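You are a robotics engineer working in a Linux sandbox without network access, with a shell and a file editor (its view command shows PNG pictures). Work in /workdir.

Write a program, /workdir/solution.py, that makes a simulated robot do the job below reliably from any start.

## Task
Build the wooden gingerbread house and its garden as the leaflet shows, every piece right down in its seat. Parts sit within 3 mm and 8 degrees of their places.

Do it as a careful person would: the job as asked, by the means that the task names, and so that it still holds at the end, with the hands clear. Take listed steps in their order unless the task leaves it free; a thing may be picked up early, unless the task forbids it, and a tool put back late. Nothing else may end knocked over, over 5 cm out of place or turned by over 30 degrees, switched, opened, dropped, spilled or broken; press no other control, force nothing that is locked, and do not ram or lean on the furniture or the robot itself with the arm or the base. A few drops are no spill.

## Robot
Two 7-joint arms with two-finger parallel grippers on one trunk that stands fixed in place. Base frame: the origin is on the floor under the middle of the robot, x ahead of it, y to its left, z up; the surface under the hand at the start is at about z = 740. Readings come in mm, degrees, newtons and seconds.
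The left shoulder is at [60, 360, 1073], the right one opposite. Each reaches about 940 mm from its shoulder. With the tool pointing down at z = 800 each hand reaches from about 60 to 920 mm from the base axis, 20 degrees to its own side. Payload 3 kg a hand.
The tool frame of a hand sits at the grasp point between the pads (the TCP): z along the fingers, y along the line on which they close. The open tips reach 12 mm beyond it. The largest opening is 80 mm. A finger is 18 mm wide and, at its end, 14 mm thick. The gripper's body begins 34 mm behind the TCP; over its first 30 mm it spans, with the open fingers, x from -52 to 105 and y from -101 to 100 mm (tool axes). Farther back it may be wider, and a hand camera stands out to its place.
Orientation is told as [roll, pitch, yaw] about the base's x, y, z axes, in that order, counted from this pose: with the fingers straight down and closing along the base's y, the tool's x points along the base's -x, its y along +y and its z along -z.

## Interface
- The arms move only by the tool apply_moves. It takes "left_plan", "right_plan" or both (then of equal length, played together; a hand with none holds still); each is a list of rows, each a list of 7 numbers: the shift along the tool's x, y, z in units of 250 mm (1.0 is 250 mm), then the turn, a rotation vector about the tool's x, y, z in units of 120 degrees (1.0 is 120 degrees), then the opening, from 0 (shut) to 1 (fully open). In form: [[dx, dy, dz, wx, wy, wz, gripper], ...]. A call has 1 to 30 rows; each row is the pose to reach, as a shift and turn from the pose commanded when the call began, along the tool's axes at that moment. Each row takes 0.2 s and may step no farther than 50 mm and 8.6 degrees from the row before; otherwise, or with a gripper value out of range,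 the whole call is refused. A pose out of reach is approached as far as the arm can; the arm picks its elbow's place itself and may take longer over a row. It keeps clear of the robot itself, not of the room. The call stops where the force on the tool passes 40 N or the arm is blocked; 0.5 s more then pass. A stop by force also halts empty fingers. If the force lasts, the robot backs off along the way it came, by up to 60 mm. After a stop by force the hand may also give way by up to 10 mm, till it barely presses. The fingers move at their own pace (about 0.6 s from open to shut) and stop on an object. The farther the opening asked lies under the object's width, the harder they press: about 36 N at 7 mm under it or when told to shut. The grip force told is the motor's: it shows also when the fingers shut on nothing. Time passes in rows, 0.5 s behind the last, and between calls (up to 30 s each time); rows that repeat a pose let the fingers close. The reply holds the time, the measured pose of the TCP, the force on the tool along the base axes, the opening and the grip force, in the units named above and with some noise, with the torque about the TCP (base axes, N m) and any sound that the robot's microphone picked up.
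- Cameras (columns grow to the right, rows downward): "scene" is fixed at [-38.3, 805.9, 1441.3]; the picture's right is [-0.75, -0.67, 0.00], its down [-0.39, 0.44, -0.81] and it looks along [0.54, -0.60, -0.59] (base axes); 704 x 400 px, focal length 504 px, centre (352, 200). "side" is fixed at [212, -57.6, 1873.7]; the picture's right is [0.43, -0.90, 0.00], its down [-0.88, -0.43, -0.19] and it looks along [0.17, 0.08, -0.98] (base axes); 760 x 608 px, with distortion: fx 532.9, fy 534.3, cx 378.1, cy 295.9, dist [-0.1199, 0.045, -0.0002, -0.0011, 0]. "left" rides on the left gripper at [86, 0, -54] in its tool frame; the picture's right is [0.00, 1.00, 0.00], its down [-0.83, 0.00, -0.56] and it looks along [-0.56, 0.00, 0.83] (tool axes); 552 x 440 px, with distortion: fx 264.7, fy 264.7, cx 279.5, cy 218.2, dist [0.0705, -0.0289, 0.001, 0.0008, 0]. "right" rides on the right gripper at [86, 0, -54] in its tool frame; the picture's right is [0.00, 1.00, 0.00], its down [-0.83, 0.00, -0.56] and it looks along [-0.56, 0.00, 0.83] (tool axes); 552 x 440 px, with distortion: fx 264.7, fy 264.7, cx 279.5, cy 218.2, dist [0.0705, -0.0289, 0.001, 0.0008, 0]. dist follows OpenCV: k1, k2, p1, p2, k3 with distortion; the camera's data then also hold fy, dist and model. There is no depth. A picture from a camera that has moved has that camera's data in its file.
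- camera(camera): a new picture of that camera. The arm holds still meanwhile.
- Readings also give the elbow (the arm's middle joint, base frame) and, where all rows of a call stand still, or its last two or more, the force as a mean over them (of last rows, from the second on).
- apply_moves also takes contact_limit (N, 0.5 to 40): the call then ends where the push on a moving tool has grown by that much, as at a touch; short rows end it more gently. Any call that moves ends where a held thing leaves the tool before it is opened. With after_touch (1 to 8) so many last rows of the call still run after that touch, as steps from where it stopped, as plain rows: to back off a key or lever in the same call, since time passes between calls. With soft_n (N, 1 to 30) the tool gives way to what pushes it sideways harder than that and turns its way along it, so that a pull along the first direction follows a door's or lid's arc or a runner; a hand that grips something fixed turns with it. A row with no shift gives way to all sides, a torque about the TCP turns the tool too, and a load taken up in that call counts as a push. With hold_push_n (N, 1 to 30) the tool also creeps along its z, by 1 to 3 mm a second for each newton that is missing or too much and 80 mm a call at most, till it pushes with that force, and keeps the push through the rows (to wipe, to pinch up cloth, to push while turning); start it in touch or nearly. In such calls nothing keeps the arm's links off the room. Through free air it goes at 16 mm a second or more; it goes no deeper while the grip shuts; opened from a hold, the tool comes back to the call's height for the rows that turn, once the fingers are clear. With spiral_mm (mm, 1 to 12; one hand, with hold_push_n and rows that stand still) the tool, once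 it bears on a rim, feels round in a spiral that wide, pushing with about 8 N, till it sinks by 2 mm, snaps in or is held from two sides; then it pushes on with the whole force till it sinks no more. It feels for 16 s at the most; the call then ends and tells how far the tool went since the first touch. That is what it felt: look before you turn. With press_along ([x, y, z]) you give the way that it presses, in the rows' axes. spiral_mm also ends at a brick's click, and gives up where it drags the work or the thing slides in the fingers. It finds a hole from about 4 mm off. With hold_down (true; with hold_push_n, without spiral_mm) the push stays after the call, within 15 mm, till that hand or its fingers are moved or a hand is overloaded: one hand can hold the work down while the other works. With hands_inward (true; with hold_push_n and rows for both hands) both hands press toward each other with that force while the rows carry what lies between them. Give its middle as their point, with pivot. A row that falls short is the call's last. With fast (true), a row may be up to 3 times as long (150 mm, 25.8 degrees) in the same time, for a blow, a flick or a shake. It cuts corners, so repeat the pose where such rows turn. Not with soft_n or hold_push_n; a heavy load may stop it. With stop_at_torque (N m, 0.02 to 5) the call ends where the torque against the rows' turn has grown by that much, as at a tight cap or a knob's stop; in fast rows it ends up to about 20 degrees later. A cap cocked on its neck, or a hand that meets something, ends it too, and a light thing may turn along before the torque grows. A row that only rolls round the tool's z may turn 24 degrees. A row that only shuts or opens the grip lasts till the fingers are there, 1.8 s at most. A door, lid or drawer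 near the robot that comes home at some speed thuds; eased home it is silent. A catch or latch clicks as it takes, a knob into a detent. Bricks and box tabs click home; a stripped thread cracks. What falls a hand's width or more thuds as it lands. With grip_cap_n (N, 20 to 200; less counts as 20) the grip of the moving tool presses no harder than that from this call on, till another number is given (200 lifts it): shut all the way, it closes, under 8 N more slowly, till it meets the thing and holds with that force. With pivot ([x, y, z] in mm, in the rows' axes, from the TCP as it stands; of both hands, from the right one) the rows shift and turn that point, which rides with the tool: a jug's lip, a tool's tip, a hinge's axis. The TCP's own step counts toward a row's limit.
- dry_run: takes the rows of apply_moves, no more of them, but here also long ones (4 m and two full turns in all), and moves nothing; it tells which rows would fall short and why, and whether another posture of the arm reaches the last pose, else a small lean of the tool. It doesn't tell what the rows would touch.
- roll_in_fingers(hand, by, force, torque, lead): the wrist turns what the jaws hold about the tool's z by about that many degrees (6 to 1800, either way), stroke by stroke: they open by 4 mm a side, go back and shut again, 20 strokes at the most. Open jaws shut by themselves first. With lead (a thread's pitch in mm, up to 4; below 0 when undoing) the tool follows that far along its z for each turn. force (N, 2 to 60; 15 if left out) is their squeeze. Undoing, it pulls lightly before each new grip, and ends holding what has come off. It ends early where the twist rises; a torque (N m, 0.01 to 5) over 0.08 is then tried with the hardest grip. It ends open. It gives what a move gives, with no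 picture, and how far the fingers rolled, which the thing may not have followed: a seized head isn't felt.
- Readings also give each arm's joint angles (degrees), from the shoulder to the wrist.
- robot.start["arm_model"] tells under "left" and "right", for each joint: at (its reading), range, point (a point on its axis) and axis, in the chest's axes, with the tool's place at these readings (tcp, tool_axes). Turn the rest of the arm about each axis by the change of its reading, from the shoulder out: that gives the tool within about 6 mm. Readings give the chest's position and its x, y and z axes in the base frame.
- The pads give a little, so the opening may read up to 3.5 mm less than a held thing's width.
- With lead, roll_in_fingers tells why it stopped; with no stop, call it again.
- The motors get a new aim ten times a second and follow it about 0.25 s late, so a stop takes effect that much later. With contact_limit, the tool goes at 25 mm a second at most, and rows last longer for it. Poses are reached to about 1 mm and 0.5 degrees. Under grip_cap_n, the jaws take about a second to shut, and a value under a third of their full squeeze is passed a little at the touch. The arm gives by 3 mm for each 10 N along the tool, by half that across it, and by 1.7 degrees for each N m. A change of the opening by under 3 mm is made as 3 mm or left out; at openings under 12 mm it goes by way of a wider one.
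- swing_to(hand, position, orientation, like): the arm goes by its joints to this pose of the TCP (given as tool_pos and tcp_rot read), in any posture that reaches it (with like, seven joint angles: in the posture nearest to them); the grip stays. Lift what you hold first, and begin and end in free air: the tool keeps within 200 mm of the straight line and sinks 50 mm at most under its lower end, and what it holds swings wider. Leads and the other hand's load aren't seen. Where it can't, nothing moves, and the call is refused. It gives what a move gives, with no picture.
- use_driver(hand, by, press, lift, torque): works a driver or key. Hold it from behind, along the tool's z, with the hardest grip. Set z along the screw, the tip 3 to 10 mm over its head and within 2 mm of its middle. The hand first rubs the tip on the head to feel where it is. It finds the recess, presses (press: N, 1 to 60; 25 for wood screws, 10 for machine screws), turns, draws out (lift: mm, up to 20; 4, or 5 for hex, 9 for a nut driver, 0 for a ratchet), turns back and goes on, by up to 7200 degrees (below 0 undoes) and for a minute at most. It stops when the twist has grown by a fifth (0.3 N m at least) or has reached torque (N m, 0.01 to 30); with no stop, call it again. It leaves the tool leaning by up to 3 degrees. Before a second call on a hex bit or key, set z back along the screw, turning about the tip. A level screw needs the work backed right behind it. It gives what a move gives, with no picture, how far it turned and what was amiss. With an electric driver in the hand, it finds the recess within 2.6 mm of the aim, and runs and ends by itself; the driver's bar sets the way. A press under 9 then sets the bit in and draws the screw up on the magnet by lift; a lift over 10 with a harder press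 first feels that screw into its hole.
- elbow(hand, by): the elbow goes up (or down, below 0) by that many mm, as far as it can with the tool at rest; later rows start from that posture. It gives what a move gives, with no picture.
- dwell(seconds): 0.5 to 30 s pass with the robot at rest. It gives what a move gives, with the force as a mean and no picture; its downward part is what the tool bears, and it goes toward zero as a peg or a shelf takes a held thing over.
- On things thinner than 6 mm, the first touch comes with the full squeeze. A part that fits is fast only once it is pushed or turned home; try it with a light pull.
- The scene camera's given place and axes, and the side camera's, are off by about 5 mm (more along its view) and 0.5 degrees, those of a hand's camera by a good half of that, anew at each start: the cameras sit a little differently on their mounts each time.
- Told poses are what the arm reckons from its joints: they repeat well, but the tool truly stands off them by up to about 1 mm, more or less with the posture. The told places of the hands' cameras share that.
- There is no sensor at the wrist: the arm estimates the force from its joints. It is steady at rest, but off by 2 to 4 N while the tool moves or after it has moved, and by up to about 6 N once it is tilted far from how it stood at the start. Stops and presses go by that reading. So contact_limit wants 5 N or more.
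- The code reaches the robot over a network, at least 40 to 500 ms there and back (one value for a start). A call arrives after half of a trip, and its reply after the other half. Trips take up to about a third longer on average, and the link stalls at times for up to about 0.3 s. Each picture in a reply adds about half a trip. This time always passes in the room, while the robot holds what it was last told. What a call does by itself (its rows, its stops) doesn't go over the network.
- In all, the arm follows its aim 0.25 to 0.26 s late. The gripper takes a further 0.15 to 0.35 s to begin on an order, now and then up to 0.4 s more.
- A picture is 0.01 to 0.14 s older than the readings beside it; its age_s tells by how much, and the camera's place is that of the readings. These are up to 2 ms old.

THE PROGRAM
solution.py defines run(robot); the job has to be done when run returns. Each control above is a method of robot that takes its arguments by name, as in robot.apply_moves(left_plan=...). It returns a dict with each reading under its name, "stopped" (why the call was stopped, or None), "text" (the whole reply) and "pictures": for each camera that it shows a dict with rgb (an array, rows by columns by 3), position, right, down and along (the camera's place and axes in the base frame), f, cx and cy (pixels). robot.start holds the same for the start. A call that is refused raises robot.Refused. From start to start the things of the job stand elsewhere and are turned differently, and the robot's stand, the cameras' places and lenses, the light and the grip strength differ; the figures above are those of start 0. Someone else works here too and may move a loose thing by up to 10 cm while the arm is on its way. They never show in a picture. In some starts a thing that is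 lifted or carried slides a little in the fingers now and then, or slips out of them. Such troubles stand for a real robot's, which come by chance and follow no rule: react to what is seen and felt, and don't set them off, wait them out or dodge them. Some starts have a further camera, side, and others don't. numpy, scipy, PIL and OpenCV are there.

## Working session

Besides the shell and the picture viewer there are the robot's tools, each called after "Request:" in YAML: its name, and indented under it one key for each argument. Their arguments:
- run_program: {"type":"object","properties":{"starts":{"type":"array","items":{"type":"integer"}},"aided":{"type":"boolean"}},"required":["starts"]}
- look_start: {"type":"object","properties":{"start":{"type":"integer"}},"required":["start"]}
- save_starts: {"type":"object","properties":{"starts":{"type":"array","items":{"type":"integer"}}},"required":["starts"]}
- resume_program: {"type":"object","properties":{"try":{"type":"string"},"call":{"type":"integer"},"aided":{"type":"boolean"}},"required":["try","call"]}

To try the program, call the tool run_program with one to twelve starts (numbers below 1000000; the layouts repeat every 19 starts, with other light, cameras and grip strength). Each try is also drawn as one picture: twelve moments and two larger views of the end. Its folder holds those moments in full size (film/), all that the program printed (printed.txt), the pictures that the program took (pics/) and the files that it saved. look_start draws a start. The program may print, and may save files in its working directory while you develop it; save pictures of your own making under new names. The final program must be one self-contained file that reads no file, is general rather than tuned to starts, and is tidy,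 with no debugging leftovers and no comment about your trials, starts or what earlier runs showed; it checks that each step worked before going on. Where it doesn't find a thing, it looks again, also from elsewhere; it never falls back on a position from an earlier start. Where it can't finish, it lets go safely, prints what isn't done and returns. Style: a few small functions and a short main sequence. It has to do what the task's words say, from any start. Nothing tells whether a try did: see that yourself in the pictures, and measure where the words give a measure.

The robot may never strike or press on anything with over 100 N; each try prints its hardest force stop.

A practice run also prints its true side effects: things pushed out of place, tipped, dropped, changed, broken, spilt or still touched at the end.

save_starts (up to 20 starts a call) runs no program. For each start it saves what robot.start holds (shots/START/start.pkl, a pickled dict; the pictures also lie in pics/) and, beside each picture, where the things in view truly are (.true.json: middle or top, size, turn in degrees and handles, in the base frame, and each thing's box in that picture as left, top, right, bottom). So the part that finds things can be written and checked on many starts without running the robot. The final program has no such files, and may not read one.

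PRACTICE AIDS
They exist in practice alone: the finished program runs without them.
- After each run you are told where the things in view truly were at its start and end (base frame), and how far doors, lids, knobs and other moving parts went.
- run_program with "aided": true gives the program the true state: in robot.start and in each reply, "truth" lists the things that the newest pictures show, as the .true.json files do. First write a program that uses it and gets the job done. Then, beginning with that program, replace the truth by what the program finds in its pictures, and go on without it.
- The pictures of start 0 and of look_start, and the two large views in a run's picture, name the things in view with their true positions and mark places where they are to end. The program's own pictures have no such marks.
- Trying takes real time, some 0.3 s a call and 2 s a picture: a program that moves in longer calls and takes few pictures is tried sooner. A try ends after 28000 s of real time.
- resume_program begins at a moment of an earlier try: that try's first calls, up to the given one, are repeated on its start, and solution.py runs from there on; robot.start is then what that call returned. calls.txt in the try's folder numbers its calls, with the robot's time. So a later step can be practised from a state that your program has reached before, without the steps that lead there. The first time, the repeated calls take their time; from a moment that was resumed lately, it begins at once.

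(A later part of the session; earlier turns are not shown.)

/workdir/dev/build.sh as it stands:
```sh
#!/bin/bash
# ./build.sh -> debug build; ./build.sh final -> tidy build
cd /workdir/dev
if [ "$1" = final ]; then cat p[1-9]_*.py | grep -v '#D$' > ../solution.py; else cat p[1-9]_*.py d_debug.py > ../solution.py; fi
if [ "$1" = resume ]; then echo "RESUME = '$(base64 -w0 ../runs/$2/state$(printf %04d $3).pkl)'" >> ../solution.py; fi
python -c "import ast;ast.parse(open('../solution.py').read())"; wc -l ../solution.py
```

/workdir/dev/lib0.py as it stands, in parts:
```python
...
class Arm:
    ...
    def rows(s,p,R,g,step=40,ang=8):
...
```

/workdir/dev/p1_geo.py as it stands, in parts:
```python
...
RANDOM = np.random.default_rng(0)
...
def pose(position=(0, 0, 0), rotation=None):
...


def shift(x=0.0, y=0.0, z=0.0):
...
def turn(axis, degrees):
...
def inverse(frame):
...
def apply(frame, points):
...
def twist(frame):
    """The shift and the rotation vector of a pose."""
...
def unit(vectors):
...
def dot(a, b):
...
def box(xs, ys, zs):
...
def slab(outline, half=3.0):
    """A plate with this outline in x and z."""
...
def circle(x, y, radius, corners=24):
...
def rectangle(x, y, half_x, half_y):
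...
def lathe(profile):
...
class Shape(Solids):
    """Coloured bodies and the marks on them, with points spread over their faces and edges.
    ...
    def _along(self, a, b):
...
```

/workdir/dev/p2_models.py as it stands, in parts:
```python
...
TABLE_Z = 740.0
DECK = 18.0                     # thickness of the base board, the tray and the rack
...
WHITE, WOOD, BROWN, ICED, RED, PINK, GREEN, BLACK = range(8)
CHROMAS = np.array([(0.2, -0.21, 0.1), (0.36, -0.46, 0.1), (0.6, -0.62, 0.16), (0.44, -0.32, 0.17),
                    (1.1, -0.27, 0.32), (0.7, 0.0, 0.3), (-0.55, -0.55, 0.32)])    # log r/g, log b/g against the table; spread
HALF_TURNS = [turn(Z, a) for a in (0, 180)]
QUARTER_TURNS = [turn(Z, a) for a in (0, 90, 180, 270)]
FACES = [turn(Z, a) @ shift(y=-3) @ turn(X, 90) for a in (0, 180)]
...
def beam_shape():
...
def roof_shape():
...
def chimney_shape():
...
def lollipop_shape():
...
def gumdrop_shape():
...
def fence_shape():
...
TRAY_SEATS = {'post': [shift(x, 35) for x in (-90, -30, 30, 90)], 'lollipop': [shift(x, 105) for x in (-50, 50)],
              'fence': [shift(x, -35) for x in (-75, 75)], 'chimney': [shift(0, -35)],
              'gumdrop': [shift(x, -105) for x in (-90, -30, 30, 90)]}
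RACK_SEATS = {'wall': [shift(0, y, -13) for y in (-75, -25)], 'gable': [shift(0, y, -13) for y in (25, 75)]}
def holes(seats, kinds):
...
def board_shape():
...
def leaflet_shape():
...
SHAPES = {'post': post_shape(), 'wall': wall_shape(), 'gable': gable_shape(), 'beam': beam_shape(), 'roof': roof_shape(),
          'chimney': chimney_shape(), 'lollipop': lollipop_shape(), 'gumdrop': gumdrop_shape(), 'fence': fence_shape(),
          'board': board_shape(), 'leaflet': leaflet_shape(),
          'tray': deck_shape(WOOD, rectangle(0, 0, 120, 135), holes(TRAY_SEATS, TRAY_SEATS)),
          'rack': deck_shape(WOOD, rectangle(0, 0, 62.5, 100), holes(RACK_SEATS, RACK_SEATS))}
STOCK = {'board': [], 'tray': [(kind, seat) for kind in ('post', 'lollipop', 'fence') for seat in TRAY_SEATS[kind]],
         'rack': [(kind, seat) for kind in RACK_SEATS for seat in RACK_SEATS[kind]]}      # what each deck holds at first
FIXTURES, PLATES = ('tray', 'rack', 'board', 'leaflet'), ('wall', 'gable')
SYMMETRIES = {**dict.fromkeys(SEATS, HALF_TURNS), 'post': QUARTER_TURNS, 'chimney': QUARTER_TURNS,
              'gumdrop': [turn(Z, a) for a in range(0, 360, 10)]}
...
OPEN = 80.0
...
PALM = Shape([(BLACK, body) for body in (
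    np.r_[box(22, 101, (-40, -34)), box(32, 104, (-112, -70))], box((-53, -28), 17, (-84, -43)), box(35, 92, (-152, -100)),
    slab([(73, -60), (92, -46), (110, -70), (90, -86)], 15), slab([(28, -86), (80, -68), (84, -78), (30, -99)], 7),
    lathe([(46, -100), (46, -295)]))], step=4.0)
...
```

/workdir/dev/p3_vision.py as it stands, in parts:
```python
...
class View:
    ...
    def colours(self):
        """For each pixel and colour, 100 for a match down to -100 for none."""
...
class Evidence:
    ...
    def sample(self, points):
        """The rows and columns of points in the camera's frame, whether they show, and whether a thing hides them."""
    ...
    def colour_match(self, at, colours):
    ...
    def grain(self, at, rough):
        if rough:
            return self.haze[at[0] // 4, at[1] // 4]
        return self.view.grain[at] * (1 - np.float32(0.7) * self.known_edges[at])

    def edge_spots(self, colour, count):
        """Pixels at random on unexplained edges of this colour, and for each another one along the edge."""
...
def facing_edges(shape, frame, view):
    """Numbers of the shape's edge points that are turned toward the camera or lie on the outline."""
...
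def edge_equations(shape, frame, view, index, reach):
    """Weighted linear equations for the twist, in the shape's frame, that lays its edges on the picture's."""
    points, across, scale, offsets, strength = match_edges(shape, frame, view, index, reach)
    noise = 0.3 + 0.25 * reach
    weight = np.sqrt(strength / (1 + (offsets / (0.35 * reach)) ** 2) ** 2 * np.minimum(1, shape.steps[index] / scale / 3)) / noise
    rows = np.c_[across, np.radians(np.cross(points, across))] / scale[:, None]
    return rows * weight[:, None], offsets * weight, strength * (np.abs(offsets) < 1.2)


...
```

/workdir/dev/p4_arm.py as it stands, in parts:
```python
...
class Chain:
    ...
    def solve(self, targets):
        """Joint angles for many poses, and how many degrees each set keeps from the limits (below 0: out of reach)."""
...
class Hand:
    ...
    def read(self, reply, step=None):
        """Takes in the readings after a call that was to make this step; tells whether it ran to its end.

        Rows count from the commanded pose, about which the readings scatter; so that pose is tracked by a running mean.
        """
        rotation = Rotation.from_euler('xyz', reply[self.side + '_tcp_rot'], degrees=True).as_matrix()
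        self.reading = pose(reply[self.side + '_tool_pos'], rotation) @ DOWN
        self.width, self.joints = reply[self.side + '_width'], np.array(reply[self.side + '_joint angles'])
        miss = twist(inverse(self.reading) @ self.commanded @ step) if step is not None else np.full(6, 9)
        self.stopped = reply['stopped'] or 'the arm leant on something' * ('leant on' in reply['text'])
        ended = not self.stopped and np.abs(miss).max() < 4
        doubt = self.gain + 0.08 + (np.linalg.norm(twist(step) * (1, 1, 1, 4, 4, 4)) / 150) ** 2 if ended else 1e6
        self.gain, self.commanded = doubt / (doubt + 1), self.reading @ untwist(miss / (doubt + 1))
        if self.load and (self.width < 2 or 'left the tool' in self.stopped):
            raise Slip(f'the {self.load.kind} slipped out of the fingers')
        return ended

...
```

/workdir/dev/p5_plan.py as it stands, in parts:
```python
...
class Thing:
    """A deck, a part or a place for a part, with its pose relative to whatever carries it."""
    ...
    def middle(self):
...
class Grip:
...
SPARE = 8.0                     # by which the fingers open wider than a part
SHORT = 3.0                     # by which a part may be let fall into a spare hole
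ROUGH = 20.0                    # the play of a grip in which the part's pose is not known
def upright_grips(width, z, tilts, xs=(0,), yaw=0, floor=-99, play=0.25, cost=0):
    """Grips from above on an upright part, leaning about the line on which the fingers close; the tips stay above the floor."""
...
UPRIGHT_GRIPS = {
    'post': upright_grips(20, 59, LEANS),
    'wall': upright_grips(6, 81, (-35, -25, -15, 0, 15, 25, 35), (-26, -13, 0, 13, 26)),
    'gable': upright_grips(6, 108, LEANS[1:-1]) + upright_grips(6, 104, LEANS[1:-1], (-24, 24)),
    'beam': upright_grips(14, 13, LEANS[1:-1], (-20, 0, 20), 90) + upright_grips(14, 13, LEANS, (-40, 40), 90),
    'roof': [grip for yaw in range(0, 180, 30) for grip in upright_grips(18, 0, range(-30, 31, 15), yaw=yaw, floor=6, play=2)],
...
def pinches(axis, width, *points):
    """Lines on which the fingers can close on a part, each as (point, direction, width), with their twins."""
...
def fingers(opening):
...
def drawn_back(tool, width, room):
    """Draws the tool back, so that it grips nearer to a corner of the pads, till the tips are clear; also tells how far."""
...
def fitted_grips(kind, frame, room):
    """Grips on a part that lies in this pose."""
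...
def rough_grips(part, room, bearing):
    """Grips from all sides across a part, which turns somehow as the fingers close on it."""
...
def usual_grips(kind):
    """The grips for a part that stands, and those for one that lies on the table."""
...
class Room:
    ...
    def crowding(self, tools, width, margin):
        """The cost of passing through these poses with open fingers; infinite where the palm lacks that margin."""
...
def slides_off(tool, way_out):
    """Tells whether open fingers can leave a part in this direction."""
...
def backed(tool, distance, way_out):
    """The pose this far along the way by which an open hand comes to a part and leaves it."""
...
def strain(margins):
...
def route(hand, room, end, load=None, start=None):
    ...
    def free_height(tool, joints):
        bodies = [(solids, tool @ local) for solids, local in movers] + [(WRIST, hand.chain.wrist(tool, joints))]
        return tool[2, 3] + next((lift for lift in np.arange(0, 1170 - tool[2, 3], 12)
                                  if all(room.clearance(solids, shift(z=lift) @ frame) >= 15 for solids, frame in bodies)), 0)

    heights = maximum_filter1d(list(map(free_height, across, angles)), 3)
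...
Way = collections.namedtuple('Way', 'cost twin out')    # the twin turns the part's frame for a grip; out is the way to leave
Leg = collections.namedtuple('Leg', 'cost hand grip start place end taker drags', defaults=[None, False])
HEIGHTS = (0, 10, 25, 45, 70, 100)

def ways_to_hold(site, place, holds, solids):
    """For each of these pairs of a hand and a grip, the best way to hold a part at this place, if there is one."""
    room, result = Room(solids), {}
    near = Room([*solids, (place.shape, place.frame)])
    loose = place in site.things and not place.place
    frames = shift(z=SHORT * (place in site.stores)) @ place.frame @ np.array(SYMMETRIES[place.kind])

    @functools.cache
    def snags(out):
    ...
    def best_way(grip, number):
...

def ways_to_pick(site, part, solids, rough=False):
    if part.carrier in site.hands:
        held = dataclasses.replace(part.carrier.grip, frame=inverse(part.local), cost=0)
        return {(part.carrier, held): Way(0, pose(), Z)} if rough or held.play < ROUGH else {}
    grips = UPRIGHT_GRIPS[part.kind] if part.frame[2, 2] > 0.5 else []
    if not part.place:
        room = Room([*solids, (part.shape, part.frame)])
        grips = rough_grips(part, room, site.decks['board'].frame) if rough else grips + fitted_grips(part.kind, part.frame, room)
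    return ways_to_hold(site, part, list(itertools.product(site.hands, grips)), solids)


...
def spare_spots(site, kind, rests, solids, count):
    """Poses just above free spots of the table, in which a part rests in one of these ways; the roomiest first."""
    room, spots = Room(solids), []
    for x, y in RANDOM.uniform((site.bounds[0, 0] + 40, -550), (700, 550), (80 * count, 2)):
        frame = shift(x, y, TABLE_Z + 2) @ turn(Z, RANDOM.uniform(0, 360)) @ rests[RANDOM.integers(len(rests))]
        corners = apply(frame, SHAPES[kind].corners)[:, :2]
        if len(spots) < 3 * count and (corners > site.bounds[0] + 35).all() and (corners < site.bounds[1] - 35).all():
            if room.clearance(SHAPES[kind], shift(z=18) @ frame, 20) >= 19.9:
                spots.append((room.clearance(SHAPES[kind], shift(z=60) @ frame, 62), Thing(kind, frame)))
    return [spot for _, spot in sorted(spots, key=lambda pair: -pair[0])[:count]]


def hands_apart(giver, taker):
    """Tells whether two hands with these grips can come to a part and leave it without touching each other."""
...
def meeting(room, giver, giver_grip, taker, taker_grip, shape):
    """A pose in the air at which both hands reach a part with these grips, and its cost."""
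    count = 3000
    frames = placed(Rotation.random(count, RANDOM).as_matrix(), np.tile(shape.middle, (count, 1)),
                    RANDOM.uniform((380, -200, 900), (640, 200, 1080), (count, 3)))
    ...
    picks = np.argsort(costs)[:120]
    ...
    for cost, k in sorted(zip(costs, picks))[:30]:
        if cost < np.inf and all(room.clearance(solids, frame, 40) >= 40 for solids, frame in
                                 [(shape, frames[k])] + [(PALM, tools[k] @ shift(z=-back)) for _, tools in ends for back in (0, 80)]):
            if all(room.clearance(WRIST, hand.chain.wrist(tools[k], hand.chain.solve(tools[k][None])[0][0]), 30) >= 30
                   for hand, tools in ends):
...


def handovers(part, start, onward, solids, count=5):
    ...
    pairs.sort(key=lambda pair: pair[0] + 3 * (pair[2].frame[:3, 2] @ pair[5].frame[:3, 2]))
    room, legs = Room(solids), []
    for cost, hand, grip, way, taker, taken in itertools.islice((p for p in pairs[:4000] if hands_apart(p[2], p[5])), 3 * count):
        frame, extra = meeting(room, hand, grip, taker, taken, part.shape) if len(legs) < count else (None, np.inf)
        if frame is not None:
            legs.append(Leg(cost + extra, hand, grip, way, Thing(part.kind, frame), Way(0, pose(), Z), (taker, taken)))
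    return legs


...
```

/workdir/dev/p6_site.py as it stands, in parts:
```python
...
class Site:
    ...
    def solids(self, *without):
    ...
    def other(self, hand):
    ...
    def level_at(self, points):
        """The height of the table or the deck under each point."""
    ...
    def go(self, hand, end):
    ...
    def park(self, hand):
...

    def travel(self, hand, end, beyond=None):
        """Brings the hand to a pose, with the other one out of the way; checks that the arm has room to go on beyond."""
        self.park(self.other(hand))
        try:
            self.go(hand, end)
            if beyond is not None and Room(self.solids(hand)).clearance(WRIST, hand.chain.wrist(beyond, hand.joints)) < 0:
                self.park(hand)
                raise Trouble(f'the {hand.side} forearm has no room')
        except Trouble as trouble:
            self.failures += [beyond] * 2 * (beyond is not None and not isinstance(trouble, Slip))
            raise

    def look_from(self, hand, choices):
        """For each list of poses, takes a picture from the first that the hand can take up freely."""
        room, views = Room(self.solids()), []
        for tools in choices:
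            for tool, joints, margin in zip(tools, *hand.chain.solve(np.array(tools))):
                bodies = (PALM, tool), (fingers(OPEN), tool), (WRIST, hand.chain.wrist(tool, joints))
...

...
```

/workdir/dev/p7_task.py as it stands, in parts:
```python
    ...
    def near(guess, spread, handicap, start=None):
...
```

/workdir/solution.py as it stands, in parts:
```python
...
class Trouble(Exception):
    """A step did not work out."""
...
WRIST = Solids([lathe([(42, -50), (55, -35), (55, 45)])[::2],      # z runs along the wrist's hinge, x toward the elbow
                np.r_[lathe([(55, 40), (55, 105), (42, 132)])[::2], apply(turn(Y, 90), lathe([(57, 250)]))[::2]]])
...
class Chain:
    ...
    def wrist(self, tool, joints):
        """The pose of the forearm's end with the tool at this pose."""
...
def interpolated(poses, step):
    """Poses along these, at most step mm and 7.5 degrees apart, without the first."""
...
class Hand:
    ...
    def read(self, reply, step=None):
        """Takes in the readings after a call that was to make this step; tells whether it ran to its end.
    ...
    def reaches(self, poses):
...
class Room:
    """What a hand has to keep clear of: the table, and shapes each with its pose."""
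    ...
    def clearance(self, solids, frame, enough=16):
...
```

```bash
cd /workdir/dev; python - <<'E'
s=open('p6_site.py').read()
old=s[s.index("    def travel(self"):s.index("    def look_from(")]
new='''    def travel(self, hand, end, beyond=None):
        """Brings the hand to a pose, with the other one out of the way; checks that the arm can go on to beyond."""
        self.park(self.other(hand))
        try:
            self.go(hand, end)
            if beyond is not None and not self.can_go_on(hand, beyond):
                self.park(hand)
                raise Trouble(f'the {hand.side} arm has no room to go on')
        except Trouble as trouble:
            self.failures += [beyond] * 2 * (beyond is not None and not isinstance(trouble, Slip))
            raise

    def can_go_on(self, hand, end):
        forearm = Room(self.solids(hand)).clearance(WRIST, hand.chain.wrist(end, hand.joints))
        return forearm >= 0 and hand.reaches(interpolated([hand.aim, end], 15))

'''
open('p6_site.py','w').write(s.replace(old,new))
E
./build.sh final; python -m pyflakes ../solution.py; python -m pycodestyle --version; awk 'length>120' ../solution.py | wc -l;  awk 'length>130' ../solution.py | wc -l; python - <<'E'
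import ast,re,collections
src=open('/workdir/solution.py').read(); t=ast.parse(src)
names=collections.Counter(re.findall(r'[A-Za-z_]\w*',src))
for n in ast.walk(t):
    if isinstance(n,(ast.FunctionDef,ast.ClassDef)) and names[n.name]<2: print('unused',n.name)
    if isinstance(n,ast.Name) and isinstance(n.ctx,ast.Store) and names[n.id]<2: print('unused var',n.id)
    if isinstance(n,ast.FunctionDef):
        st={x.id for x in ast.walk(n) if isinstance(x,ast.Name) and isinstance(x.ctx,ast.Store)}|{a.arg for a in n.args.args}
        ld={x.id for x in ast.walk(n) if isinstance(x,ast.Name) and isinstance(x.ctx,ast.Load)}
        if st-ld-{'_','self'}: print(n.name,st-ld-{'_','self'})
        if n.end_lineno-n.lineno>30: print('long',n.name,n.end_lineno-n.lineno)
E
```

```text
2112 ../solution.py
79
17
long ways_to_hold 45
long check_load 32
long insert 42
unused run
long search 32
focus {'share'}
python3.13: No module named pyflakes
python3.13: No module named pycodestyle
```

```bash
cd /workdir/dev; for f in p[1-7]_*.py; do awk -v f=$f 'length>120 && !/#D$/ {print f":"NR": "$0}' $f; done
```

```text
p1_geo.py:191:                     rows += [(*sample, left, right) for sample in self._along(*hull.points[np.delete(corners, opposite)])]
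p2_models.py:8:                     (1.1, -0.27, 0.32), (0.7, 0.0, 0.3), (-0.55, -0.55, 0.32)])    # log r/g, log b/g against the table; spread
p2_models.py:27:     return Shape([(BROWN, plate)], [(face, mark, 1) for face in FACES for mark in dots + [rectangle(0, 45, 19.8, 17.4)]])
p2_models.py:52:     cap = np.array([(*point, z) for x, y in rectangle(0, 0, 10, 10) for radius, z in ((1.2, 28), (2, 29.2), (2, 33.8), (1.2, 35))
p2_models.py:68:     pickets = [slab([(x - 5.5, 16), (x + 5.5, 16), (x + 5.5, 28), (x, 34), (x - 5.5, 28)]) for x in (-22.5, -7.5, 7.5, 22.5)]
p2_models.py:78:          'chimney': rectangle(0, 0, 3.85, 3.85), 'gumdrop': circle(0, 0, 4.35, 12), 'fence': rectangle(0, 0, 20.35, 3.35),
p2_models.py:108:     return Shape([(WHITE, apply(turn(X, 60), box(210, (0, 297), (-1, 0)))), (WHITE, box(210, (4, 190), (0, 2)))], step=6.0)
p2_models.py:111: SHAPES = {'post': post_shape(), 'wall': wall_shape(), 'gable': gable_shape(), 'beam': beam_shape(), 'roof': roof_shape(),
p2_models.py:117:          'rack': [(kind, seat) for kind in RACK_SEATS for seat in RACK_SEATS[kind]]}      # what each deck holds at first
p2_models.py:136:     np.r_[box(22, 101, (-40, -34)), box(32, 104, (-112, -70))], box((-53, -28), 17, (-84, -43)), box(35, 92, (-152, -100)),
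p2_models.py:142: PADS = Shape([(BLACK, apply(half, box(8.8, (39.8, 49), (-4.8, 9.9)))) for half in HALF_TURNS], step=1.0)       # when open
p3_vision.py:91:             at, seen, _ = self.sample(apply(inverse(view.camera) @ frame, shape.edges[facing_edges(shape, frame, view)]))
p3_vision.py:154:     across = unit(np.where(smooth[:, None], sums - rays * dot(sums, rays)[:, None], np.cross(rays, shape.tangents[index])))
p3_vision.py:177:     weight = np.sqrt(strength / (1 + (offsets / (0.35 * reach)) ** 2) ** 2 * np.minimum(1, shape.steps[index] / scale / 3)) / noise
p3_vision.py:200:         parts = [edge_equations(shape, frame, view, index, reach) for view, index in zip(views, indices) if len(index) > 3]
p3_vision.py:247:         sums[:2, near] += dot(weight, seen * shown.colour_match(at, shape.colours[faces])), dot(weight, seen + 0.6 * hidden)
p3_vision.py:264:     frames = frames[np.sort(np.unique(np.c_[cells.round(), np.arange(len(frames)) % 2], axis=0, return_index=True)[1])[:keep]]
p3_vision.py:298:     levels = TABLE_Z + np.where(RANDOM.random(count) < 0.2, RANDOM.uniform(0, 140, count), RANDOM.choice([0, DECK], count))
p3_vision.py:304:     """Refines where the hand's camera sits, from the pads and from a deck seen from many sides; gives the deck's pose."""
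p4_arm.py:54:             turns = Rotation.from_matrix(targets[:, :3, :3] @ frames[:, :3, :3].transpose(0, 2, 1)).as_rotvec(degrees=True)
p4_arm.py:84:         self.hold, self.doubt = None, 0     # the load's pose in the hand since it last moved there, and how far it may be off
p4_arm.py:125:             row[3:] = min(row[3:], row[3:] - 360 * unit(row[3:]), key=lambda turns: np.linalg.norm(turns - rows[-1][3:]))
p4_arm.py:127:         return {self.side + '_plan': [[*map(float, row / (250, 250, 250, 120, 120, 120)), self.opening / OPEN] for row in rows[1:]]}
p5_plan.py:32:     return max((frame @ twin for twin in SYMMETRIES[kind]), key=lambda twin: np.trace(twin[:3, :3].T @ reference[:3, :3]))
p5_plan.py:49:     """Grips from above on an upright part, leaning about the line on which the fingers close; the tips stay above the floor."""
p5_plan.py:65:     'roof': [grip for yaw in range(0, 180, 30) for grip in upright_grips(18, 0, range(-30, 31, 15), yaw=yaw, floor=6, play=2)],
p5_plan.py:90:     'chimney': pinches(Y, 24, (0, 0, 29)) + pinches(Y, 20, (0, 0, 12)) + pinches(Y, 7, (0, 0, -7)) + pinches(Z, 46, (0, 0, 12)),
p5_plan.py:91:     'lollipop': pinches(Y, 10, (0, 0, 65)) + pinches(X, 34, (0, 0, 62)) + pinches(X, 7, (0, 0, 25)) + pinches(Y, 7, (0, 0, 25)),
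p5_plan.py:109:     """Draws the tool back, so that it grips nearer to a corner of the pads, till the tips are clear; also tells how far."""
p5_plan.py:139:         tool, share = drawn_back(tool @ shift(y=(span.min() + span.max()) / 2), width, room) if width < widest else (None, 1)
p5_plan.py:150:     return UPRIGHT_GRIPS[kind] + [grip for frame in lying for grip in fitted_grips(kind, frame, Room([(SHAPES[kind], frame)]))]
p5_plan.py:159:         self.cloud = np.concatenate([np.zeros((1, 3))] + [apply(frame, shape.cloud) for shape, frame in solids]).T.astype(np.float32)
p5_plan.py:213:                                   if all(room.clearance(solids, shift(z=lift) @ frame) >= 15 for solids, frame in bodies)), 0)
p5_plan.py:232: Way = collections.namedtuple('Way', 'cost twin out')    # the twin turns the part's frame for a grip; out is the way to leave
p5_plan.py:246:         return min(room.clearance(place.shape, shift(*height * np.array(out)) @ place.frame, 1) for height in HEIGHTS[2:]) < -1.5
p5_plan.py:254:                 cost = max(cost, room.crowding([shift(*height * out) @ tool for height in HEIGHTS], grip.width, site.margin))
p5_plan.py:256:             ways.append(Way(cost + 4 * sum(np.abs(twist(inverse(tool) @ failed)).max() < 9 for failed in site.failures), twin, out))
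p5_plan.py:262:         corners = np.r_[PALM.corners, fingers(grip.width + SPARE).corners] @ tools[:, :3, :3].transpose(0, 2, 1) + tools[:, None, :3, 3]
p5_plan.py:292:         grips = rough_grips(part, room, site.decks['board'].frame) if rough else grips + fitted_grips(part.kind, part.frame, room)
p5_plan.py:346:                                  [(shape, frames[k])] + [(PALM, tools[k] @ shift(z=-back)) for _, tools in ends for back in (0, 80)]):
p5_plan.py:355:     pairs = [(way.cost + grip.cost + cost + 10, hand, grip, way, taker, Grip(twin @ taken.frame, taken.width, 0, taken.play))
p5_plan.py:360:     for cost, hand, grip, way, taker, taken in itertools.islice((p for p in pairs[:4000] if hands_apart(p[2], p[5])), 3 * count):
p5_plan.py:368:     """The first leg of the easiest way to the goal: direct, or by way of a spare hole, a free spot or the other hand."""
p5_plan.py:375:         beyond = 0 if place is goal else detour + min((ways[hold].cost + onward[hold] for hold in ways if hold in onward), default=np.inf)
p5_plan.py:383:     for places, grips, margin in (([goal], UPRIGHT_GRIPS[kind], 10), (holes, UPRIGHT_GRIPS[kind], 22), ([goal, *holes[:2]], usual_grips(kind), 22)):
p5_plan.py:397:     """A leg that just takes a part to a spare hole or a free spot; failing all else with a rough grip, and turned as it is."""
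p5_plan.py:422:         if (middle[:2] > site.bounds[0] + 60).all() and (middle[:2] < site.bounds[1] - 60).all() and end[2, 3] < middle[2] + 2 \
p5_plan.py:440:         legs += [Leg(start[hand, grip].cost + way.cost + 2 * min(onward) + number / 6, hand, grip, start[hand, grip], spot, way, drags=True)
p5_plan.py:446:     """The cheapest leg under the limit that the robot says it can follow; those that it cannot are taken off the list."""
p5_plan.py:451:         for place, way, load in ((part, leg.start, None), (leg.place, leg.end, (part.shape, inverse(leg.grip.frame))))[part.carrier is hand:]:
p6_site.py:3: SURVEY = [(510, 60, 0, 22), (660, 130, -20, 25), (630, 420, 0, 30), (430, 280, 0, 30), (500, 520, 0, 22)]   # x, y, yaw, pitch
p6_site.py:4: AROUND = [(300, -80, 30), (260, -130, 25), (280, -40, 5), (280, 60, 30), (250, 30, 40), (250, 0, 10)]   # distance, yaw, pitch
p6_site.py:5: DEPTHS = {'post': 12, 'wall': 70, 'gable': 70, 'beam': 8, 'roof': 9.5, 'chimney': 11, 'lollipop': 12, 'gumdrop': 12, 'fence': 12}
p6_site.py:21:         self.seats, self.stores = [], []        # the places where parts belong, and those where they can stand meanwhile
p6_site.py:55:         if not hand.move(*route(hand, room, end, load)) and (hand.stopped or not hand.move(*route(hand, room, end, load))):
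p6_site.py:94:         return self.look_from(hand, [[viewpoint((x + offset[0], y * hand.sign + offset[1], TABLE_Z), 400, yaw * hand.sign, pitch)]
p6_site.py:98:         return self.look_from(hand, [[viewpoint(point, scale * distance + more, yaw * hand.sign, pitch) for more in (0, 50, 100)]
p6_site.py:118:             return frame, likely * share * likeness(shape, frame[None], evidence, 200)[0] * (0.93 if spread is FREE else 1), spread
p6_site.py:121:                   for shown in evidence for frame in possible(resting_guesses(shape, shift(z=level) @ rest, shown, count), level)]
p6_site.py:126:             frames = climb(shape, np.array(frames), evidence, [3 + shape.radius / 15] * 3 + [9] * 3, 90, 14) if frames else []
p6_site.py:128:             results += [judged(place.frame, RAISED) for place in self.stores + self.seats if place.kind == kind and self.is_empty(place)]
p6_site.py:140:         if any(t.shape is shape and np.linalg.norm(t.middle - apply(frame, shape.middle)) < 10 for t in self.around(*without)):
p6_site.py:142:         sunk = any(place.shape is shape and np.linalg.norm((place.frame - frame)[:3, 3]) < 16 for place in self.stores + self.seats)
p6_site.py:180:                 if self.discover(kind, close if len(close) > 2 else close + views, near=point, reach=60, tumbled=True, hints=[frame]):
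p6_site.py:251:         whole = Assembly([(deck.shape, pose())] + [(t.shape, t.local) for t in self.around(*without) if t.carrier is deck])
p6_site.py:293:             leaning = [known] + [seat @ turn((*axis, 0), 1) for axis in np.r_[circle(0, 0, 1.7, 4), circle(0, 0, 3.4, 8)]]
p6_site.py:329:                        and len(visible_edges(part.shape, part.frame, view, others)) > 0.4 * len(facing_edges(part.shape, part.frame, view))]
p6_site.py:350:     """This measured pose of a part, raised if it lies a little deeper than the place allows, as it may in a view from above."""
p7_task.py:40:         least, most = (grip.width - 3.5, grip.width + 1.5) if grip.play < ROUGH else (2.5, 8 if part.kind in PLATES else OPEN)
p7_task.py:93:     """Measures how the part lies in the fingers; the more it would have moved there, the better the picture has to match."""
p7_task.py:101:         return fit(part.shape, guess, [view], [doubt, 0.15, along, play, max(play, 1.3 * doubt), play], axes, others, reaches)
p7_task.py:134:     if not as_planned(leg) or not taker.reaches([*sampled(route(taker, Room(site.solids()), tool @ shift(z=-130))), tool]):
p7_task.py:157:     """Lowers the held part into the place till it is right down; tells False if it has slid, so that the plan no longer fits."""
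p7_task.py:274:     strays = [t for t in parts if t.urgent or not t.place and over(site.decks['board'], apply(t.frame, t.shape.cloud)).any()]
p7_task.py:275:     later = [t for t in topmost(site) if own and ORDER.index(kind) < ORDER.index(t.kind) and ORDER.index(kind) < ORDER.index('roof')]
p7_task.py:290:     others = sorted((t for t in site.around(part) if t.kind in SEATS), key=lambda t: np.linalg.norm(t.middle - part.middle))
p7_task.py:299:     """The part to move, and how: toward the seat if possible, else to a better place, else something that is in its way."""
p7_task.py:310:             if part.place not in site.stores and (leg := plan_away(site, part, part.kind != seat.kind) or plan_drag(site, part)):
p7_task.py:333:         staying = [(t.shape, t.frame) for t in site.around(part) if t.kind not in ('post', 'wall', 'gable', 'beam', 'roof', 'gumdrop')]
```

```bash
cd /workdir/dev; rm -rf old7; mkdir old7; cp p*.py d_debug.py old7/; cat > rep.py <<'E'
def rep(f, *pairs):
    s=open(f).read()
    for old,new in zip(pairs[::2],pairs[1::2]):
        assert s.count(old)==1,(f,s.count(old),old)
        s=s.replace(old,new)
    open(f,'w').write(s)
E
python - <<'E'
from rep import rep
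rep('p1_geo.py',
"""                    rows += [(*sample, left, right) for sample in self._along(*hull.points[np.delete(corners, opposite)])]
""","""                    ends = hull.points[np.delete(corners, opposite)]
                    rows += [(*sample, left, right) for sample in self._along(*ends)]
""")
rep('p2_models.py',
"""CHROMAS = np.array([(0.2, -0.21, 0.1), (0.36, -0.46, 0.1), (0.6, -0.62, 0.16), (0.44, -0.32, 0.17),
                    (1.1, -0.27, 0.32), (0.7, 0.0, 0.3), (-0.55, -0.55, 0.32)])    # log r/g, log b/g against the table; spread
""","""CHROMAS = np.array([            # of these colours: log r/g and log b/g against the table's top, and their spread
    (0.2, -0.21, 0.1), (0.36, -0.46, 0.1), (0.6, -0.62, 0.16), (0.44, -0.32, 0.17),
    (1.1, -0.27, 0.32), (0.7, 0.0, 0.3), (-0.55, -0.55, 0.32)])
""",
"""    return Shape([(BROWN, plate)], [(face, mark, 1) for face in FACES for mark in dots + [rectangle(0, 45, 19.8, 17.4)]])
""","""    window = rectangle(0, 45, 19.8, 17.4)
    return Shape([(BROWN, plate)], [(face, mark, 1) for face in FACES for mark in [*dots, window]])
""",
"""    cap = np.array([(*point, z) for x, y in rectangle(0, 0, 10, 10) for radius, z in ((1.2, 28), (2, 29.2), (2, 33.8), (1.2, 35))
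""","""    rounding = (1.2, 28), (2, 29.2), (2, 33.8), (1.2, 35)
    cap = np.array([(*point, z) for x, y in rectangle(0, 0, 10, 10) for radius, z in rounding
""",
"""(x - 5.5, 28)]) for x in (-22.5, -7.5, 7.5, 22.5)]
""","""(x - 5.5, 28)])
               for x in (-22.5, -7.5, 7.5, 22.5)]
""",
"""         'chimney': rectangle(0, 0, 3.85, 3.85), 'gumdrop': circle(0, 0, 4.35, 12), 'fence': rectangle(0, 0, 20.35, 3.35),
         'wall': rectangle(0, 0, 39.85, 3.35), 'gable': rectangle(0, 0, 49.85, 3.35)}
""","""         'chimney': rectangle(0, 0, 3.85, 3.85), 'gumdrop': circle(0, 0, 4.35, 12),
         'fence': rectangle(0, 0, 20.35, 3.35), 'wall': rectangle(0, 0, 39.85, 3.35),
         'gable': rectangle(0, 0, 49.85, 3.35)}
""",
"""    return Shape([(WHITE, apply(turn(X, 60), box(210, (0, 297), (-1, 0)))), (WHITE, box(210, (4, 190), (0, 2)))], step=6.0)
""","""    sheet, foot = apply(turn(X, 60), box(210, (0, 297), (-1, 0))), box(210, (4, 190), (0, 2))
    return Shape([(WHITE, sheet), (WHITE, foot)], step=6.0)
""",
"""'beam': beam_shape(), 'roof': roof_shape(),
          'chimney': chimney_shape(), 'lollipop': lollipop_shape(), 'gumdrop': gumdrop_shape(), 'fence': fence_shape(),
          'board': board_shape(), 'leaflet': leaflet_shape(),
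""","""'beam': beam_shape(),
          'roof': roof_shape(), 'chimney': chimney_shape(), 'lollipop': lollipop_shape(), 'gumdrop': gumdrop_shape(),
          'fence': fence_shape(), 'board': board_shape(), 'leaflet': leaflet_shape(),
""",
"""STOCK = {'board': [], 'tray': [(kind, seat) for kind in ('post', 'lollipop', 'fence') for seat in TRAY_SEATS[kind]],
         'rack': [(kind, seat) for kind in RACK_SEATS for seat in RACK_SEATS[kind]]}      # what each deck holds at first
""","""STOCK = {      # what each deck holds before the work begins
    'board': [], 'tray': [(kind, seat) for kind in ('post', 'lollipop', 'fence') for seat in TRAY_SEATS[kind]],
    'rack': [(kind, seat) for kind in RACK_SEATS for seat in RACK_SEATS[kind]]}
""",
"""box((-53, -28), 17, (-84, -43)), box(35, 92, (-152, -100)),
    slab([(73, -60), (92, -46), (110, -70), (90, -86)], 15), slab([(28, -86), (80, -68), (84, -78), (30, -99)], 7),
    lathe([(46, -100), (46, -295)]))], step=4.0)
""","""box((-53, -28), 17, (-84, -43)),
    box(35, 92, (-152, -100)), slab([(73, -60), (92, -46), (110, -70), (90, -86)], 15),
    slab([(28, -86), (80, -68), (84, -78), (30, -99)], 7), lathe([(46, -100), (46, -295)]))], step=4.0)
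""",
"""step=1.0)       # when open""","""step=1.0)   # when open""")
rep('p3_vision.py',
"""            at, seen, _ = self.sample(apply(inverse(view.camera) @ frame, shape.edges[facing_edges(shape, frame, view)]))
""","""            edges = shape.edges[facing_edges(shape, frame, view)]
            at, seen, _ = self.sample(apply(inverse(view.camera) @ frame, edges))
""",
"""    across = unit(np.where(smooth[:, None], sums - rays * dot(sums, rays)[:, None], np.cross(rays, shape.tangents[index])))
""","""    outward = sums - rays * dot(sums, rays)[:, None]
    across = unit(np.where(smooth[:, None], outward, np.cross(rays, shape.tangents[index])))
""",
"""    noise = 0.3 + 0.25 * reach
    weight = np.sqrt(strength / (1 + (offsets / (0.35 * reach)) ** 2) ** 2 * np.minimum(1, shape.steps[index] / scale / 3)) / noise
""","""    noise, spacing = 0.3 + 0.25 * reach, np.minimum(1, shape.steps[index] / scale / 3)
    weight = np.sqrt(strength / (1 + (offsets / (0.35 * reach)) ** 2) ** 2 * spacing) / noise
""",
"""        parts = [edge_equations(shape, frame, view, index, reach) for view, index in zip(views, indices) if len(index) > 3]
""","""        parts = [edge_equations(shape, frame, view, index, reach)
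                 for view, index in zip(views, indices) if len(index) > 3]
""",
"""        sums[:2, near] += dot(weight, seen * shown.colour_match(at, shape.colours[faces])), dot(weight, seen + 0.6 * hidden)
""","""        match = shown.colour_match(at, shape.colours[faces])
        sums[:2, near] += dot(weight, seen * match), dot(weight, seen + 0.6 * hidden)
""",
"""    frames = frames[np.sort(np.unique(np.c_[cells.round(), np.arange(len(frames)) % 2], axis=0, return_index=True)[1])[:keep]]
""","""    distinct = np.unique(np.c_[cells.round(), np.arange(len(frames)) % 2], axis=0, return_index=True)[1]
    frames = frames[np.sort(distinct)[:keep]]
""",
"""    levels = TABLE_Z + np.where(RANDOM.random(count) < 0.2, RANDOM.uniform(0, 140, count), RANDOM.choice([0, DECK], count))
""","""    perched = RANDOM.random(count) < 0.2
    levels = TABLE_Z + np.where(perched, RANDOM.uniform(0, 140, count), RANDOM.choice([0, DECK], count))
""",
"""Refines where the hand's camera sits, from the pads and from a deck seen from many sides; gives the deck's pose.""",
"""Refines where the hand's camera sits, from the pads and a deck seen from many sides; gives the deck's pose.""")
rep('p4_arm.py',
"""            turns = Rotation.from_matrix(targets[:, :3, :3] @ frames[:, :3, :3].transpose(0, 2, 1)).as_rotvec(degrees=True)
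            errors = np.c_[targets[:, :3, 3] - frames[:, :3, 3], 4 * turns]
""","""            turns = Rotation.from_matrix(targets[:, :3, :3] @ frames[:, :3, :3].transpose(0, 2, 1))
            errors = np.c_[targets[:, :3, 3] - frames[:, :3, 3], 4 * turns.as_rotvec(degrees=True)]
""",
"""# the load's pose in the hand since it last moved there, and how far it may be off""",
"""# the load's pose in the hand, and how far that may be off""",
"""        Rows count from the commanded pose, about which the readings scatter; so that pose is tracked by a running mean.
""","""        Rows count from the commanded pose, about which the readings scatter; so a running mean tracks that pose.
""",
"""            row[3:] = min(row[3:], row[3:] - 360 * unit(row[3:]), key=lambda turns: np.linalg.norm(turns - rows[-1][3:]))
""","""            either_way = row[3:], row[3:] - 360 * unit(row[3:])
            row[3:] = min(either_way, key=lambda turns: np.linalg.norm(turns - rows[-1][3:]))
""",
"""        return {self.side + '_plan': [[*map(float, row / (250, 250, 250, 120, 120, 120)), self.opening / OPEN] for row in rows[1:]]}
""","""        units = np.repeat([250, 120], 3)
        return {self.side + '_plan': [[*map(float, row / units), self.opening / OPEN] for row in rows[1:]]}
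""")
rep('p5_plan.py',
"""    return max((frame @ twin for twin in SYMMETRIES[kind]), key=lambda twin: np.trace(twin[:3, :3].T @ reference[:3, :3]))
""","""    twins = [frame @ twin for twin in SYMMETRIES[kind]]
    return max(twins, key=lambda twin: np.trace(twin[:3, :3].T @ reference[:3, :3]))
""",
"""Grips from above on an upright part, leaning about the line on which the fingers close; the tips stay above the floor.""",
"""Grips on an upright part, tilted about the line on which the fingers close; the tips stay above the floor.""",
"""    'roof': [grip for yaw in range(0, 180, 30) for grip in upright_grips(""","""    'roof': [grip for yaw in range(0, 180, 30)
             for grip in upright_grips(""",
"""pinches(Y, 7, (0, 0, -7)) + pinches(Z, 46, (0, 0, 12)),""","""pinches(Y, 7, (0, 0, -7))
    + pinches(Z, 46, (0, 0, 12)),""",
"""pinches(X, 7, (0, 0, 25)) + pinches(Y, 7, (0, 0, 25)),""","""pinches(X, 7, (0, 0, 25))
    + pinches(Y, 7, (0, 0, 25)),""",
"""Draws the tool back, so that it grips nearer to a corner of the pads, till the tips are clear; also tells how far.""",
"""Draws the tool back, so that a corner of the pads grips, till the tips are clear; also tells how far.""",
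"""        tool, share = drawn_back(tool @ shift(y=(span.min() + span.max()) / 2), width, room) if width < widest else (None, 1)
""","""        centred = tool @ shift(y=(span.min() + span.max()) / 2)
        tool, share = drawn_back(centred, width, room) if width < widest else (None, 1)
""",
"""    return UPRIGHT_GRIPS[kind] + [grip for frame in lying for grip in fitted_grips(kind, frame, Room([(SHAPES[kind], frame)]))]
""","""    return sum((fitted_grips(kind, frame, Room([(SHAPES[kind], frame)])) for frame in lying), UPRIGHT_GRIPS[kind])
""",
"""        self.cloud = np.concatenate([np.zeros((1, 3))] + [apply(frame, shape.cloud) for shape, frame in solids]).T.astype(np.float32)
""","""        clouds = [apply(frame, shape.cloud) for shape, frame in solids]
        self.cloud = np.concatenate([np.zeros((1, 3)), *clouds]).T.astype(np.float32)
""",
"""        return tool[2, 3] + next((lift for lift in np.arange(0, 1170 - tool[2, 3], 12)
                                  if all(room.clearance(solids, shift(z=lift) @ frame) >= 15 for solids, frame in bodies)), 0)
""","""        for lift in np.arange(0, 1170 - tool[2, 3], 12):
            if all(room.clearance(solids, shift(z=lift) @ frame) >= 15 for solids, frame in bodies):
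                return tool[2, 3] + lift
        return tool[2, 3]
""",
"""Way = collections.namedtuple('Way', 'cost twin out')    # the twin turns the part's frame for a grip; out is the way to leave
""","""Way = collections.namedtuple('Way', 'cost twin out')    # twin turns the part's frame for a grip; out is where to leave
""",
"""        if cost < np.inf and all(room.clearance(solids, frame, 40) >= 40 for solids, frame in
                                 [(shape, frames[k])] + [(PALM, tools[k] @ shift(z=-back)) for _, tools in ends for back in (0, 80)]):
""","""        bodies = [(shape, frames[k])] + [(PALM, tools[k] @ shift(z=-back)) for _, tools in ends for back in (0, 80)]
        if cost < np.inf and all(room.clearance(*body, 40) >= 40 for body in bodies):
""",
"""    pairs = [(way.cost + grip.cost + cost + 10, hand, grip, way, taker, Grip(twin @ taken.frame, taken.width, 0, taken.play))
""","""    pairs = [(way.cost + grip.cost + cost + 10, hand, grip, way, taker,
              Grip(twin @ taken.frame, taken.width, 0, taken.play))
""",
"""    room, legs = Room(solids), []
    for cost, hand, grip, way, taker, taken in itertools.islice((p for p in pairs[:4000] if hands_apart(p[2], p[5])), 3 * count):
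        frame, extra = meeting(room, hand, grip, taker, taken, part.shape) if len(legs) < count else (None, np.inf)
        if frame is not None:
            legs.append(Leg(cost + extra, hand, grip, way, Thing(part.kind, frame), Way(0, pose(), Z), (taker, taken)))
    return legs
""","""    room, legs, possible = Room(solids), [], (pair for pair in pairs[:4000] if hands_apart(pair[2], pair[5]))
    for cost, hand, grip, way, taker, taken in itertools.islice(possible, 3 * count):
        frame, extra = meeting(room, hand, grip, taker, taken, part.shape) if len(legs) < count else (None, np.inf)
        if frame is not None:
            legs.append(Leg(cost + extra, hand, grip, way, Thing(part.kind, frame), Way(0, pose(), Z), (taker, taken)))
    return legs
""",
"""The first leg of the easiest way to the goal: direct, or by way of a spare hole, a free spot or the other hand.""",
"""The first leg of the easiest way to the goal: direct, or by a spare hole, a free spot or the other hand.""",
"""        beyond = 0 if place is goal else detour + min((ways[hold].cost + onward[hold] for hold in ways if hold in onward), default=np.inf)
""","""        exits = [ways[hold].cost + onward[hold] for hold in ways if hold in onward]
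        beyond = 0 if place is goal else detour + min(exits, default=np.inf)
""",
"""(holes, UPRIGHT_GRIPS[kind], 22), ([goal, *holes[:2]], usual_grips(kind), 22)):""","""(holes, UPRIGHT_GRIPS[kind], 22),
                                  ([goal, *holes[:2]], usual_grips(kind), 22)):""",
"""A leg that just takes a part to a spare hole or a free spot; failing all else with a rough grip, and turned as it is.""",
"""A leg that takes a part to a spare hole or a free spot; failing all else in a rough grip, turned as it is.""",
"""        if (middle[:2] > site.bounds[0] + 60).all() and (middle[:2] < site.bounds[1] - 60).all() and end[2, 3] < middle[2] + 2 \\
""","""        if site.on_table(middle, 60) and end[2, 3] < middle[2] + 2 \\
""",
"""        corners = apply(frame, SHAPES[kind].corners)[:, :2]
        if len(spots) < 3 * count and (corners > site.bounds[0] + 35).all() and (corners < site.bounds[1] - 35).all():
""","""        if len(spots) < 3 * count and site.on_table(apply(frame, SHAPES[kind].corners), 35).all():
""",
"""        legs += [Leg(start[hand, grip].cost + way.cost + 2 * min(onward) + number / 6, hand, grip, start[hand, grip], spot, way, drags=True)
                 for (hand, grip), way in (ways_to_hold(site, spot, start, solids) if onward else {}).items()]
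""","""        for hold, way in ways_to_hold(site, spot, start, solids).items() if onward else ():
            cost = start[hold].cost + way.cost + 2 * min(onward) + number / 6
            legs.append(Leg(cost, *hold, start[hold], spot, way, drags=True))
""",
"""The cheapest leg under the limit that the robot says it can follow; those that it cannot are taken off the list.""",
"""The cheapest leg under the limit that the robot says it can follow; the others tried are taken off the list.""",
"""        for place, way, load in ((part, leg.start, None), (leg.place, leg.end, (part.shape, inverse(leg.grip.frame))))[part.carrier is hand:]:
""","""        stops = (part, leg.start, None), (leg.place, leg.end, (part.shape, inverse(leg.grip.frame)))
        for place, way, load in stops[part.carrier is hand:]:
""",
"""        grips = rough_grips(part, room, site.decks['board'].frame) if rough else grips + fitted_grips(part.kind, part.frame, room)
""","""        if rough:
            grips = rough_grips(part, room, site.decks['board'].frame)
        else:
            grips = grips + fitted_grips(part.kind, part.frame, room)
""")
s=open('p5_plan.py').read()
a,b=s.index("def ways_to_hold("),s.index("def ways_to_pick(")
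s=s[:a]+'''class Access:
    """Rates the ways in which open fingers can come to a part at a place, and leave it."""

    def __init__(self, site, place, solids):
        self.site, self.place = site, place
        self.room, self.near = Room(solids), Room([*solids, (place.shape, place.frame)])
        self.loose = place in site.things and not place.place
        self.frames = shift(z=SHORT * (place in site.stores)) @ place.frame @ np.array(SYMMETRIES[place.kind])
        self.cases, self.best_way, self.snags = map(functools.cache, (self._cases, self._best_way, self._snags))

    def _cases(self, grip):
        """For each twin of the part with which this grip keeps the hand above ground, its number and the tool."""
        tools = self.frames[:1 if grip.play == ROUGH else None] @ grip.frame
        corners = np.r_[PALM.corners, fingers(grip.width + SPARE).corners] @ tools[:, :3, :3].transpose(0, 2, 1)
        corners += tools[:, None, :3, 3]
        heights = corners[..., 2] - self.site.level_at(corners.reshape(-1, 3)).reshape(len(tools), -1)
        wrists = tools[:, 2, 3] - 207 * tools[:, 2, 2]
        free = (heights.min(1) > 0.7) & (tools[:, 2, 2] < 0.1) & (wrists > TABLE_Z + 110)
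        return [(grip, number, tools[number]) for number in np.flatnonzero(free)]

    def _snags(self, out):
        frames = [shift(*height * np.array(out)) @ self.place.frame for height in HEIGHTS[2:]]
        return min(self.room.clearance(self.place.shape, frame, 1) for frame in frames) < -1.5

    def _best_way(self, grip, number):
        tool, margin, ways = self.frames[number] @ grip.frame, self.site.margin, []
        failures = sum(np.abs(twist(inverse(tool) @ failed)).max() < 9 for failed in self.site.failures)
        for extra, out in ((0, self.place.way_out), (0.5, -tool[:3, 2]))[:1 + (self.loose and tool[2, 2] > -0.98)]:
            cost = self.near.crowding([backed(tool, height, out) for height in HEIGHTS], grip.width, margin)
            if cost < np.inf and not slides_off(tool, out):
                lifted = [shift(*height * out) @ tool for height in HEIGHTS]
                cost = max(cost, self.room.crowding(lifted, grip.width, margin))
            cost += extra + 8 * (cost < np.inf and self.loose and self.snags(tuple(out.round(1))))
            ways.append(Way(cost + 4 * failures, SYMMETRIES[self.place.kind][number], out))
        return min(ways, key=lambda way: way.cost)


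def ways_to_hold(site, place, holds, solids):
    """For each of these pairs of a hand and a grip, the best way to hold a part at this place, if there is one."""
    access, result = Access(site, place, solids), {}
    for hand in site.hands:
        cases = [case for holder, grip in holds if holder is hand for case in access.cases(grip)]
        if not cases:
            continue
        tools = np.array([tool for _, _, tool in cases])
        joints, margins = hand.chain.solve(tools)
        costs = (np.degrees(np.arccos(np.minimum(-tools[:, 2, 2], 1))) / 30) ** 2 + strain(margins)
        for k in np.argsort(costs):
            grip, number, tool = cases[k]
            least = result[hand, grip].cost if (hand, grip) in result else np.inf
            if costs[k] < least and costs[k] + (way := access.best_way(grip, number)).cost < least:
                gap = access.room.clearance(WRIST, hand.chain.wrist(tool, joints[k]), 40)
                cost = costs[k] + way.cost + ((40 - gap) / 12) ** 2
                if gap > 4 + site.margin and cost < least:
                    result[hand, grip] = way._replace(cost=cost)
    return result


'''+s[b:]
open('p5_plan.py','w').write(s)
E
cat t13.py
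```

```text
from dbg import *
class R:
    def dry_run(s,**k): return {'text':''}
def truth_site(i):
    r=R(); r.start=pickle.load(open(f'../shots/{i}/start.pkl','rb')); site=Site(r); site.park=lambda h:0; B,Tr,Rk=true_decks(i); t=truth(i)
    site.bounds=np.array([[min(x['centre'][0] for x in t[9:])-50,-620],[1000,640]])
    L=shift(B[0,3]+230,B[1,3],740)@turn(Z,-90)
    for k,f in(('tray',Tr),('rack',Rk),('board',B),('leaflet',L)):
        site.search=lambda *a,**kw:f; site.add_fixture(k,[])
    for k,j,z in(('beam',9,746),('roof',10,746),('roof',11,746),('chimney',12,751),('gumdrop',15,752)):
        f=tpose(t[j],z)
        if t[j]['tilt']>45: f=tpose(t[j],740)@RESTS[k][1]
        site.things.append(Thing(k,f))
    return site
def simulate(site,part,seat,n=5):
    s=''
    for _ in range(n):
        leg=plan(site,part,seat)
        if not leg and not part.place: leg=plan_away(site,part,False); s+='AWAY:'
        if not leg: s+='FAIL'; break
        if leg.grip.play>=ROUGH: s+='R'
        s+=f"{leg.hand.side[0]}{leg.cost:.0f}w{leg.grip.width}/{np.degrees(np.arctan2(-leg.grip.frame[2,0],-leg.grip.frame[2,2])):.0f}"
        pl=leg.place; leg.hand.load=None
        if leg.taker:
            h,g=leg.taker; part.carrier,part.local,part.place,h.load,h.grip=h,inverse(g.frame),None,part,g; s+='>H>'; continue
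        part.put(pl.frame if pl.depth else shift(z=-2)@pl.frame,pl.carrier); part.place=pl if pl.depth else None
        if pl is seat: break
        s+='>o>' if pl.depth else '>_>'
    for h in site.hands: h.load=None
    part.put(seat.frame,seat.carrier); part.place=seat
    return s
if __name__=='__main__':
  for i in map(int,sys.argv[1:]):
    site=truth_site(i); g=site.things[-1].local; out=[]; t=time.time()
    for seat in site.seats:
        free=candidates(site,seat.kind)
        if not free: site.things.append(Thing('gumdrop',g)); free=site.things[-1:]
        t0=time.time(); s=simulate(site,free[0],seat)
        out.append(seat.kind[:2]+':'+s+(f'({time.time()-t0:.0f}s)' if time.time()-t0>5 else ''))
    print(i,' '.join(out),round(time.time()-t),flush=True)
```

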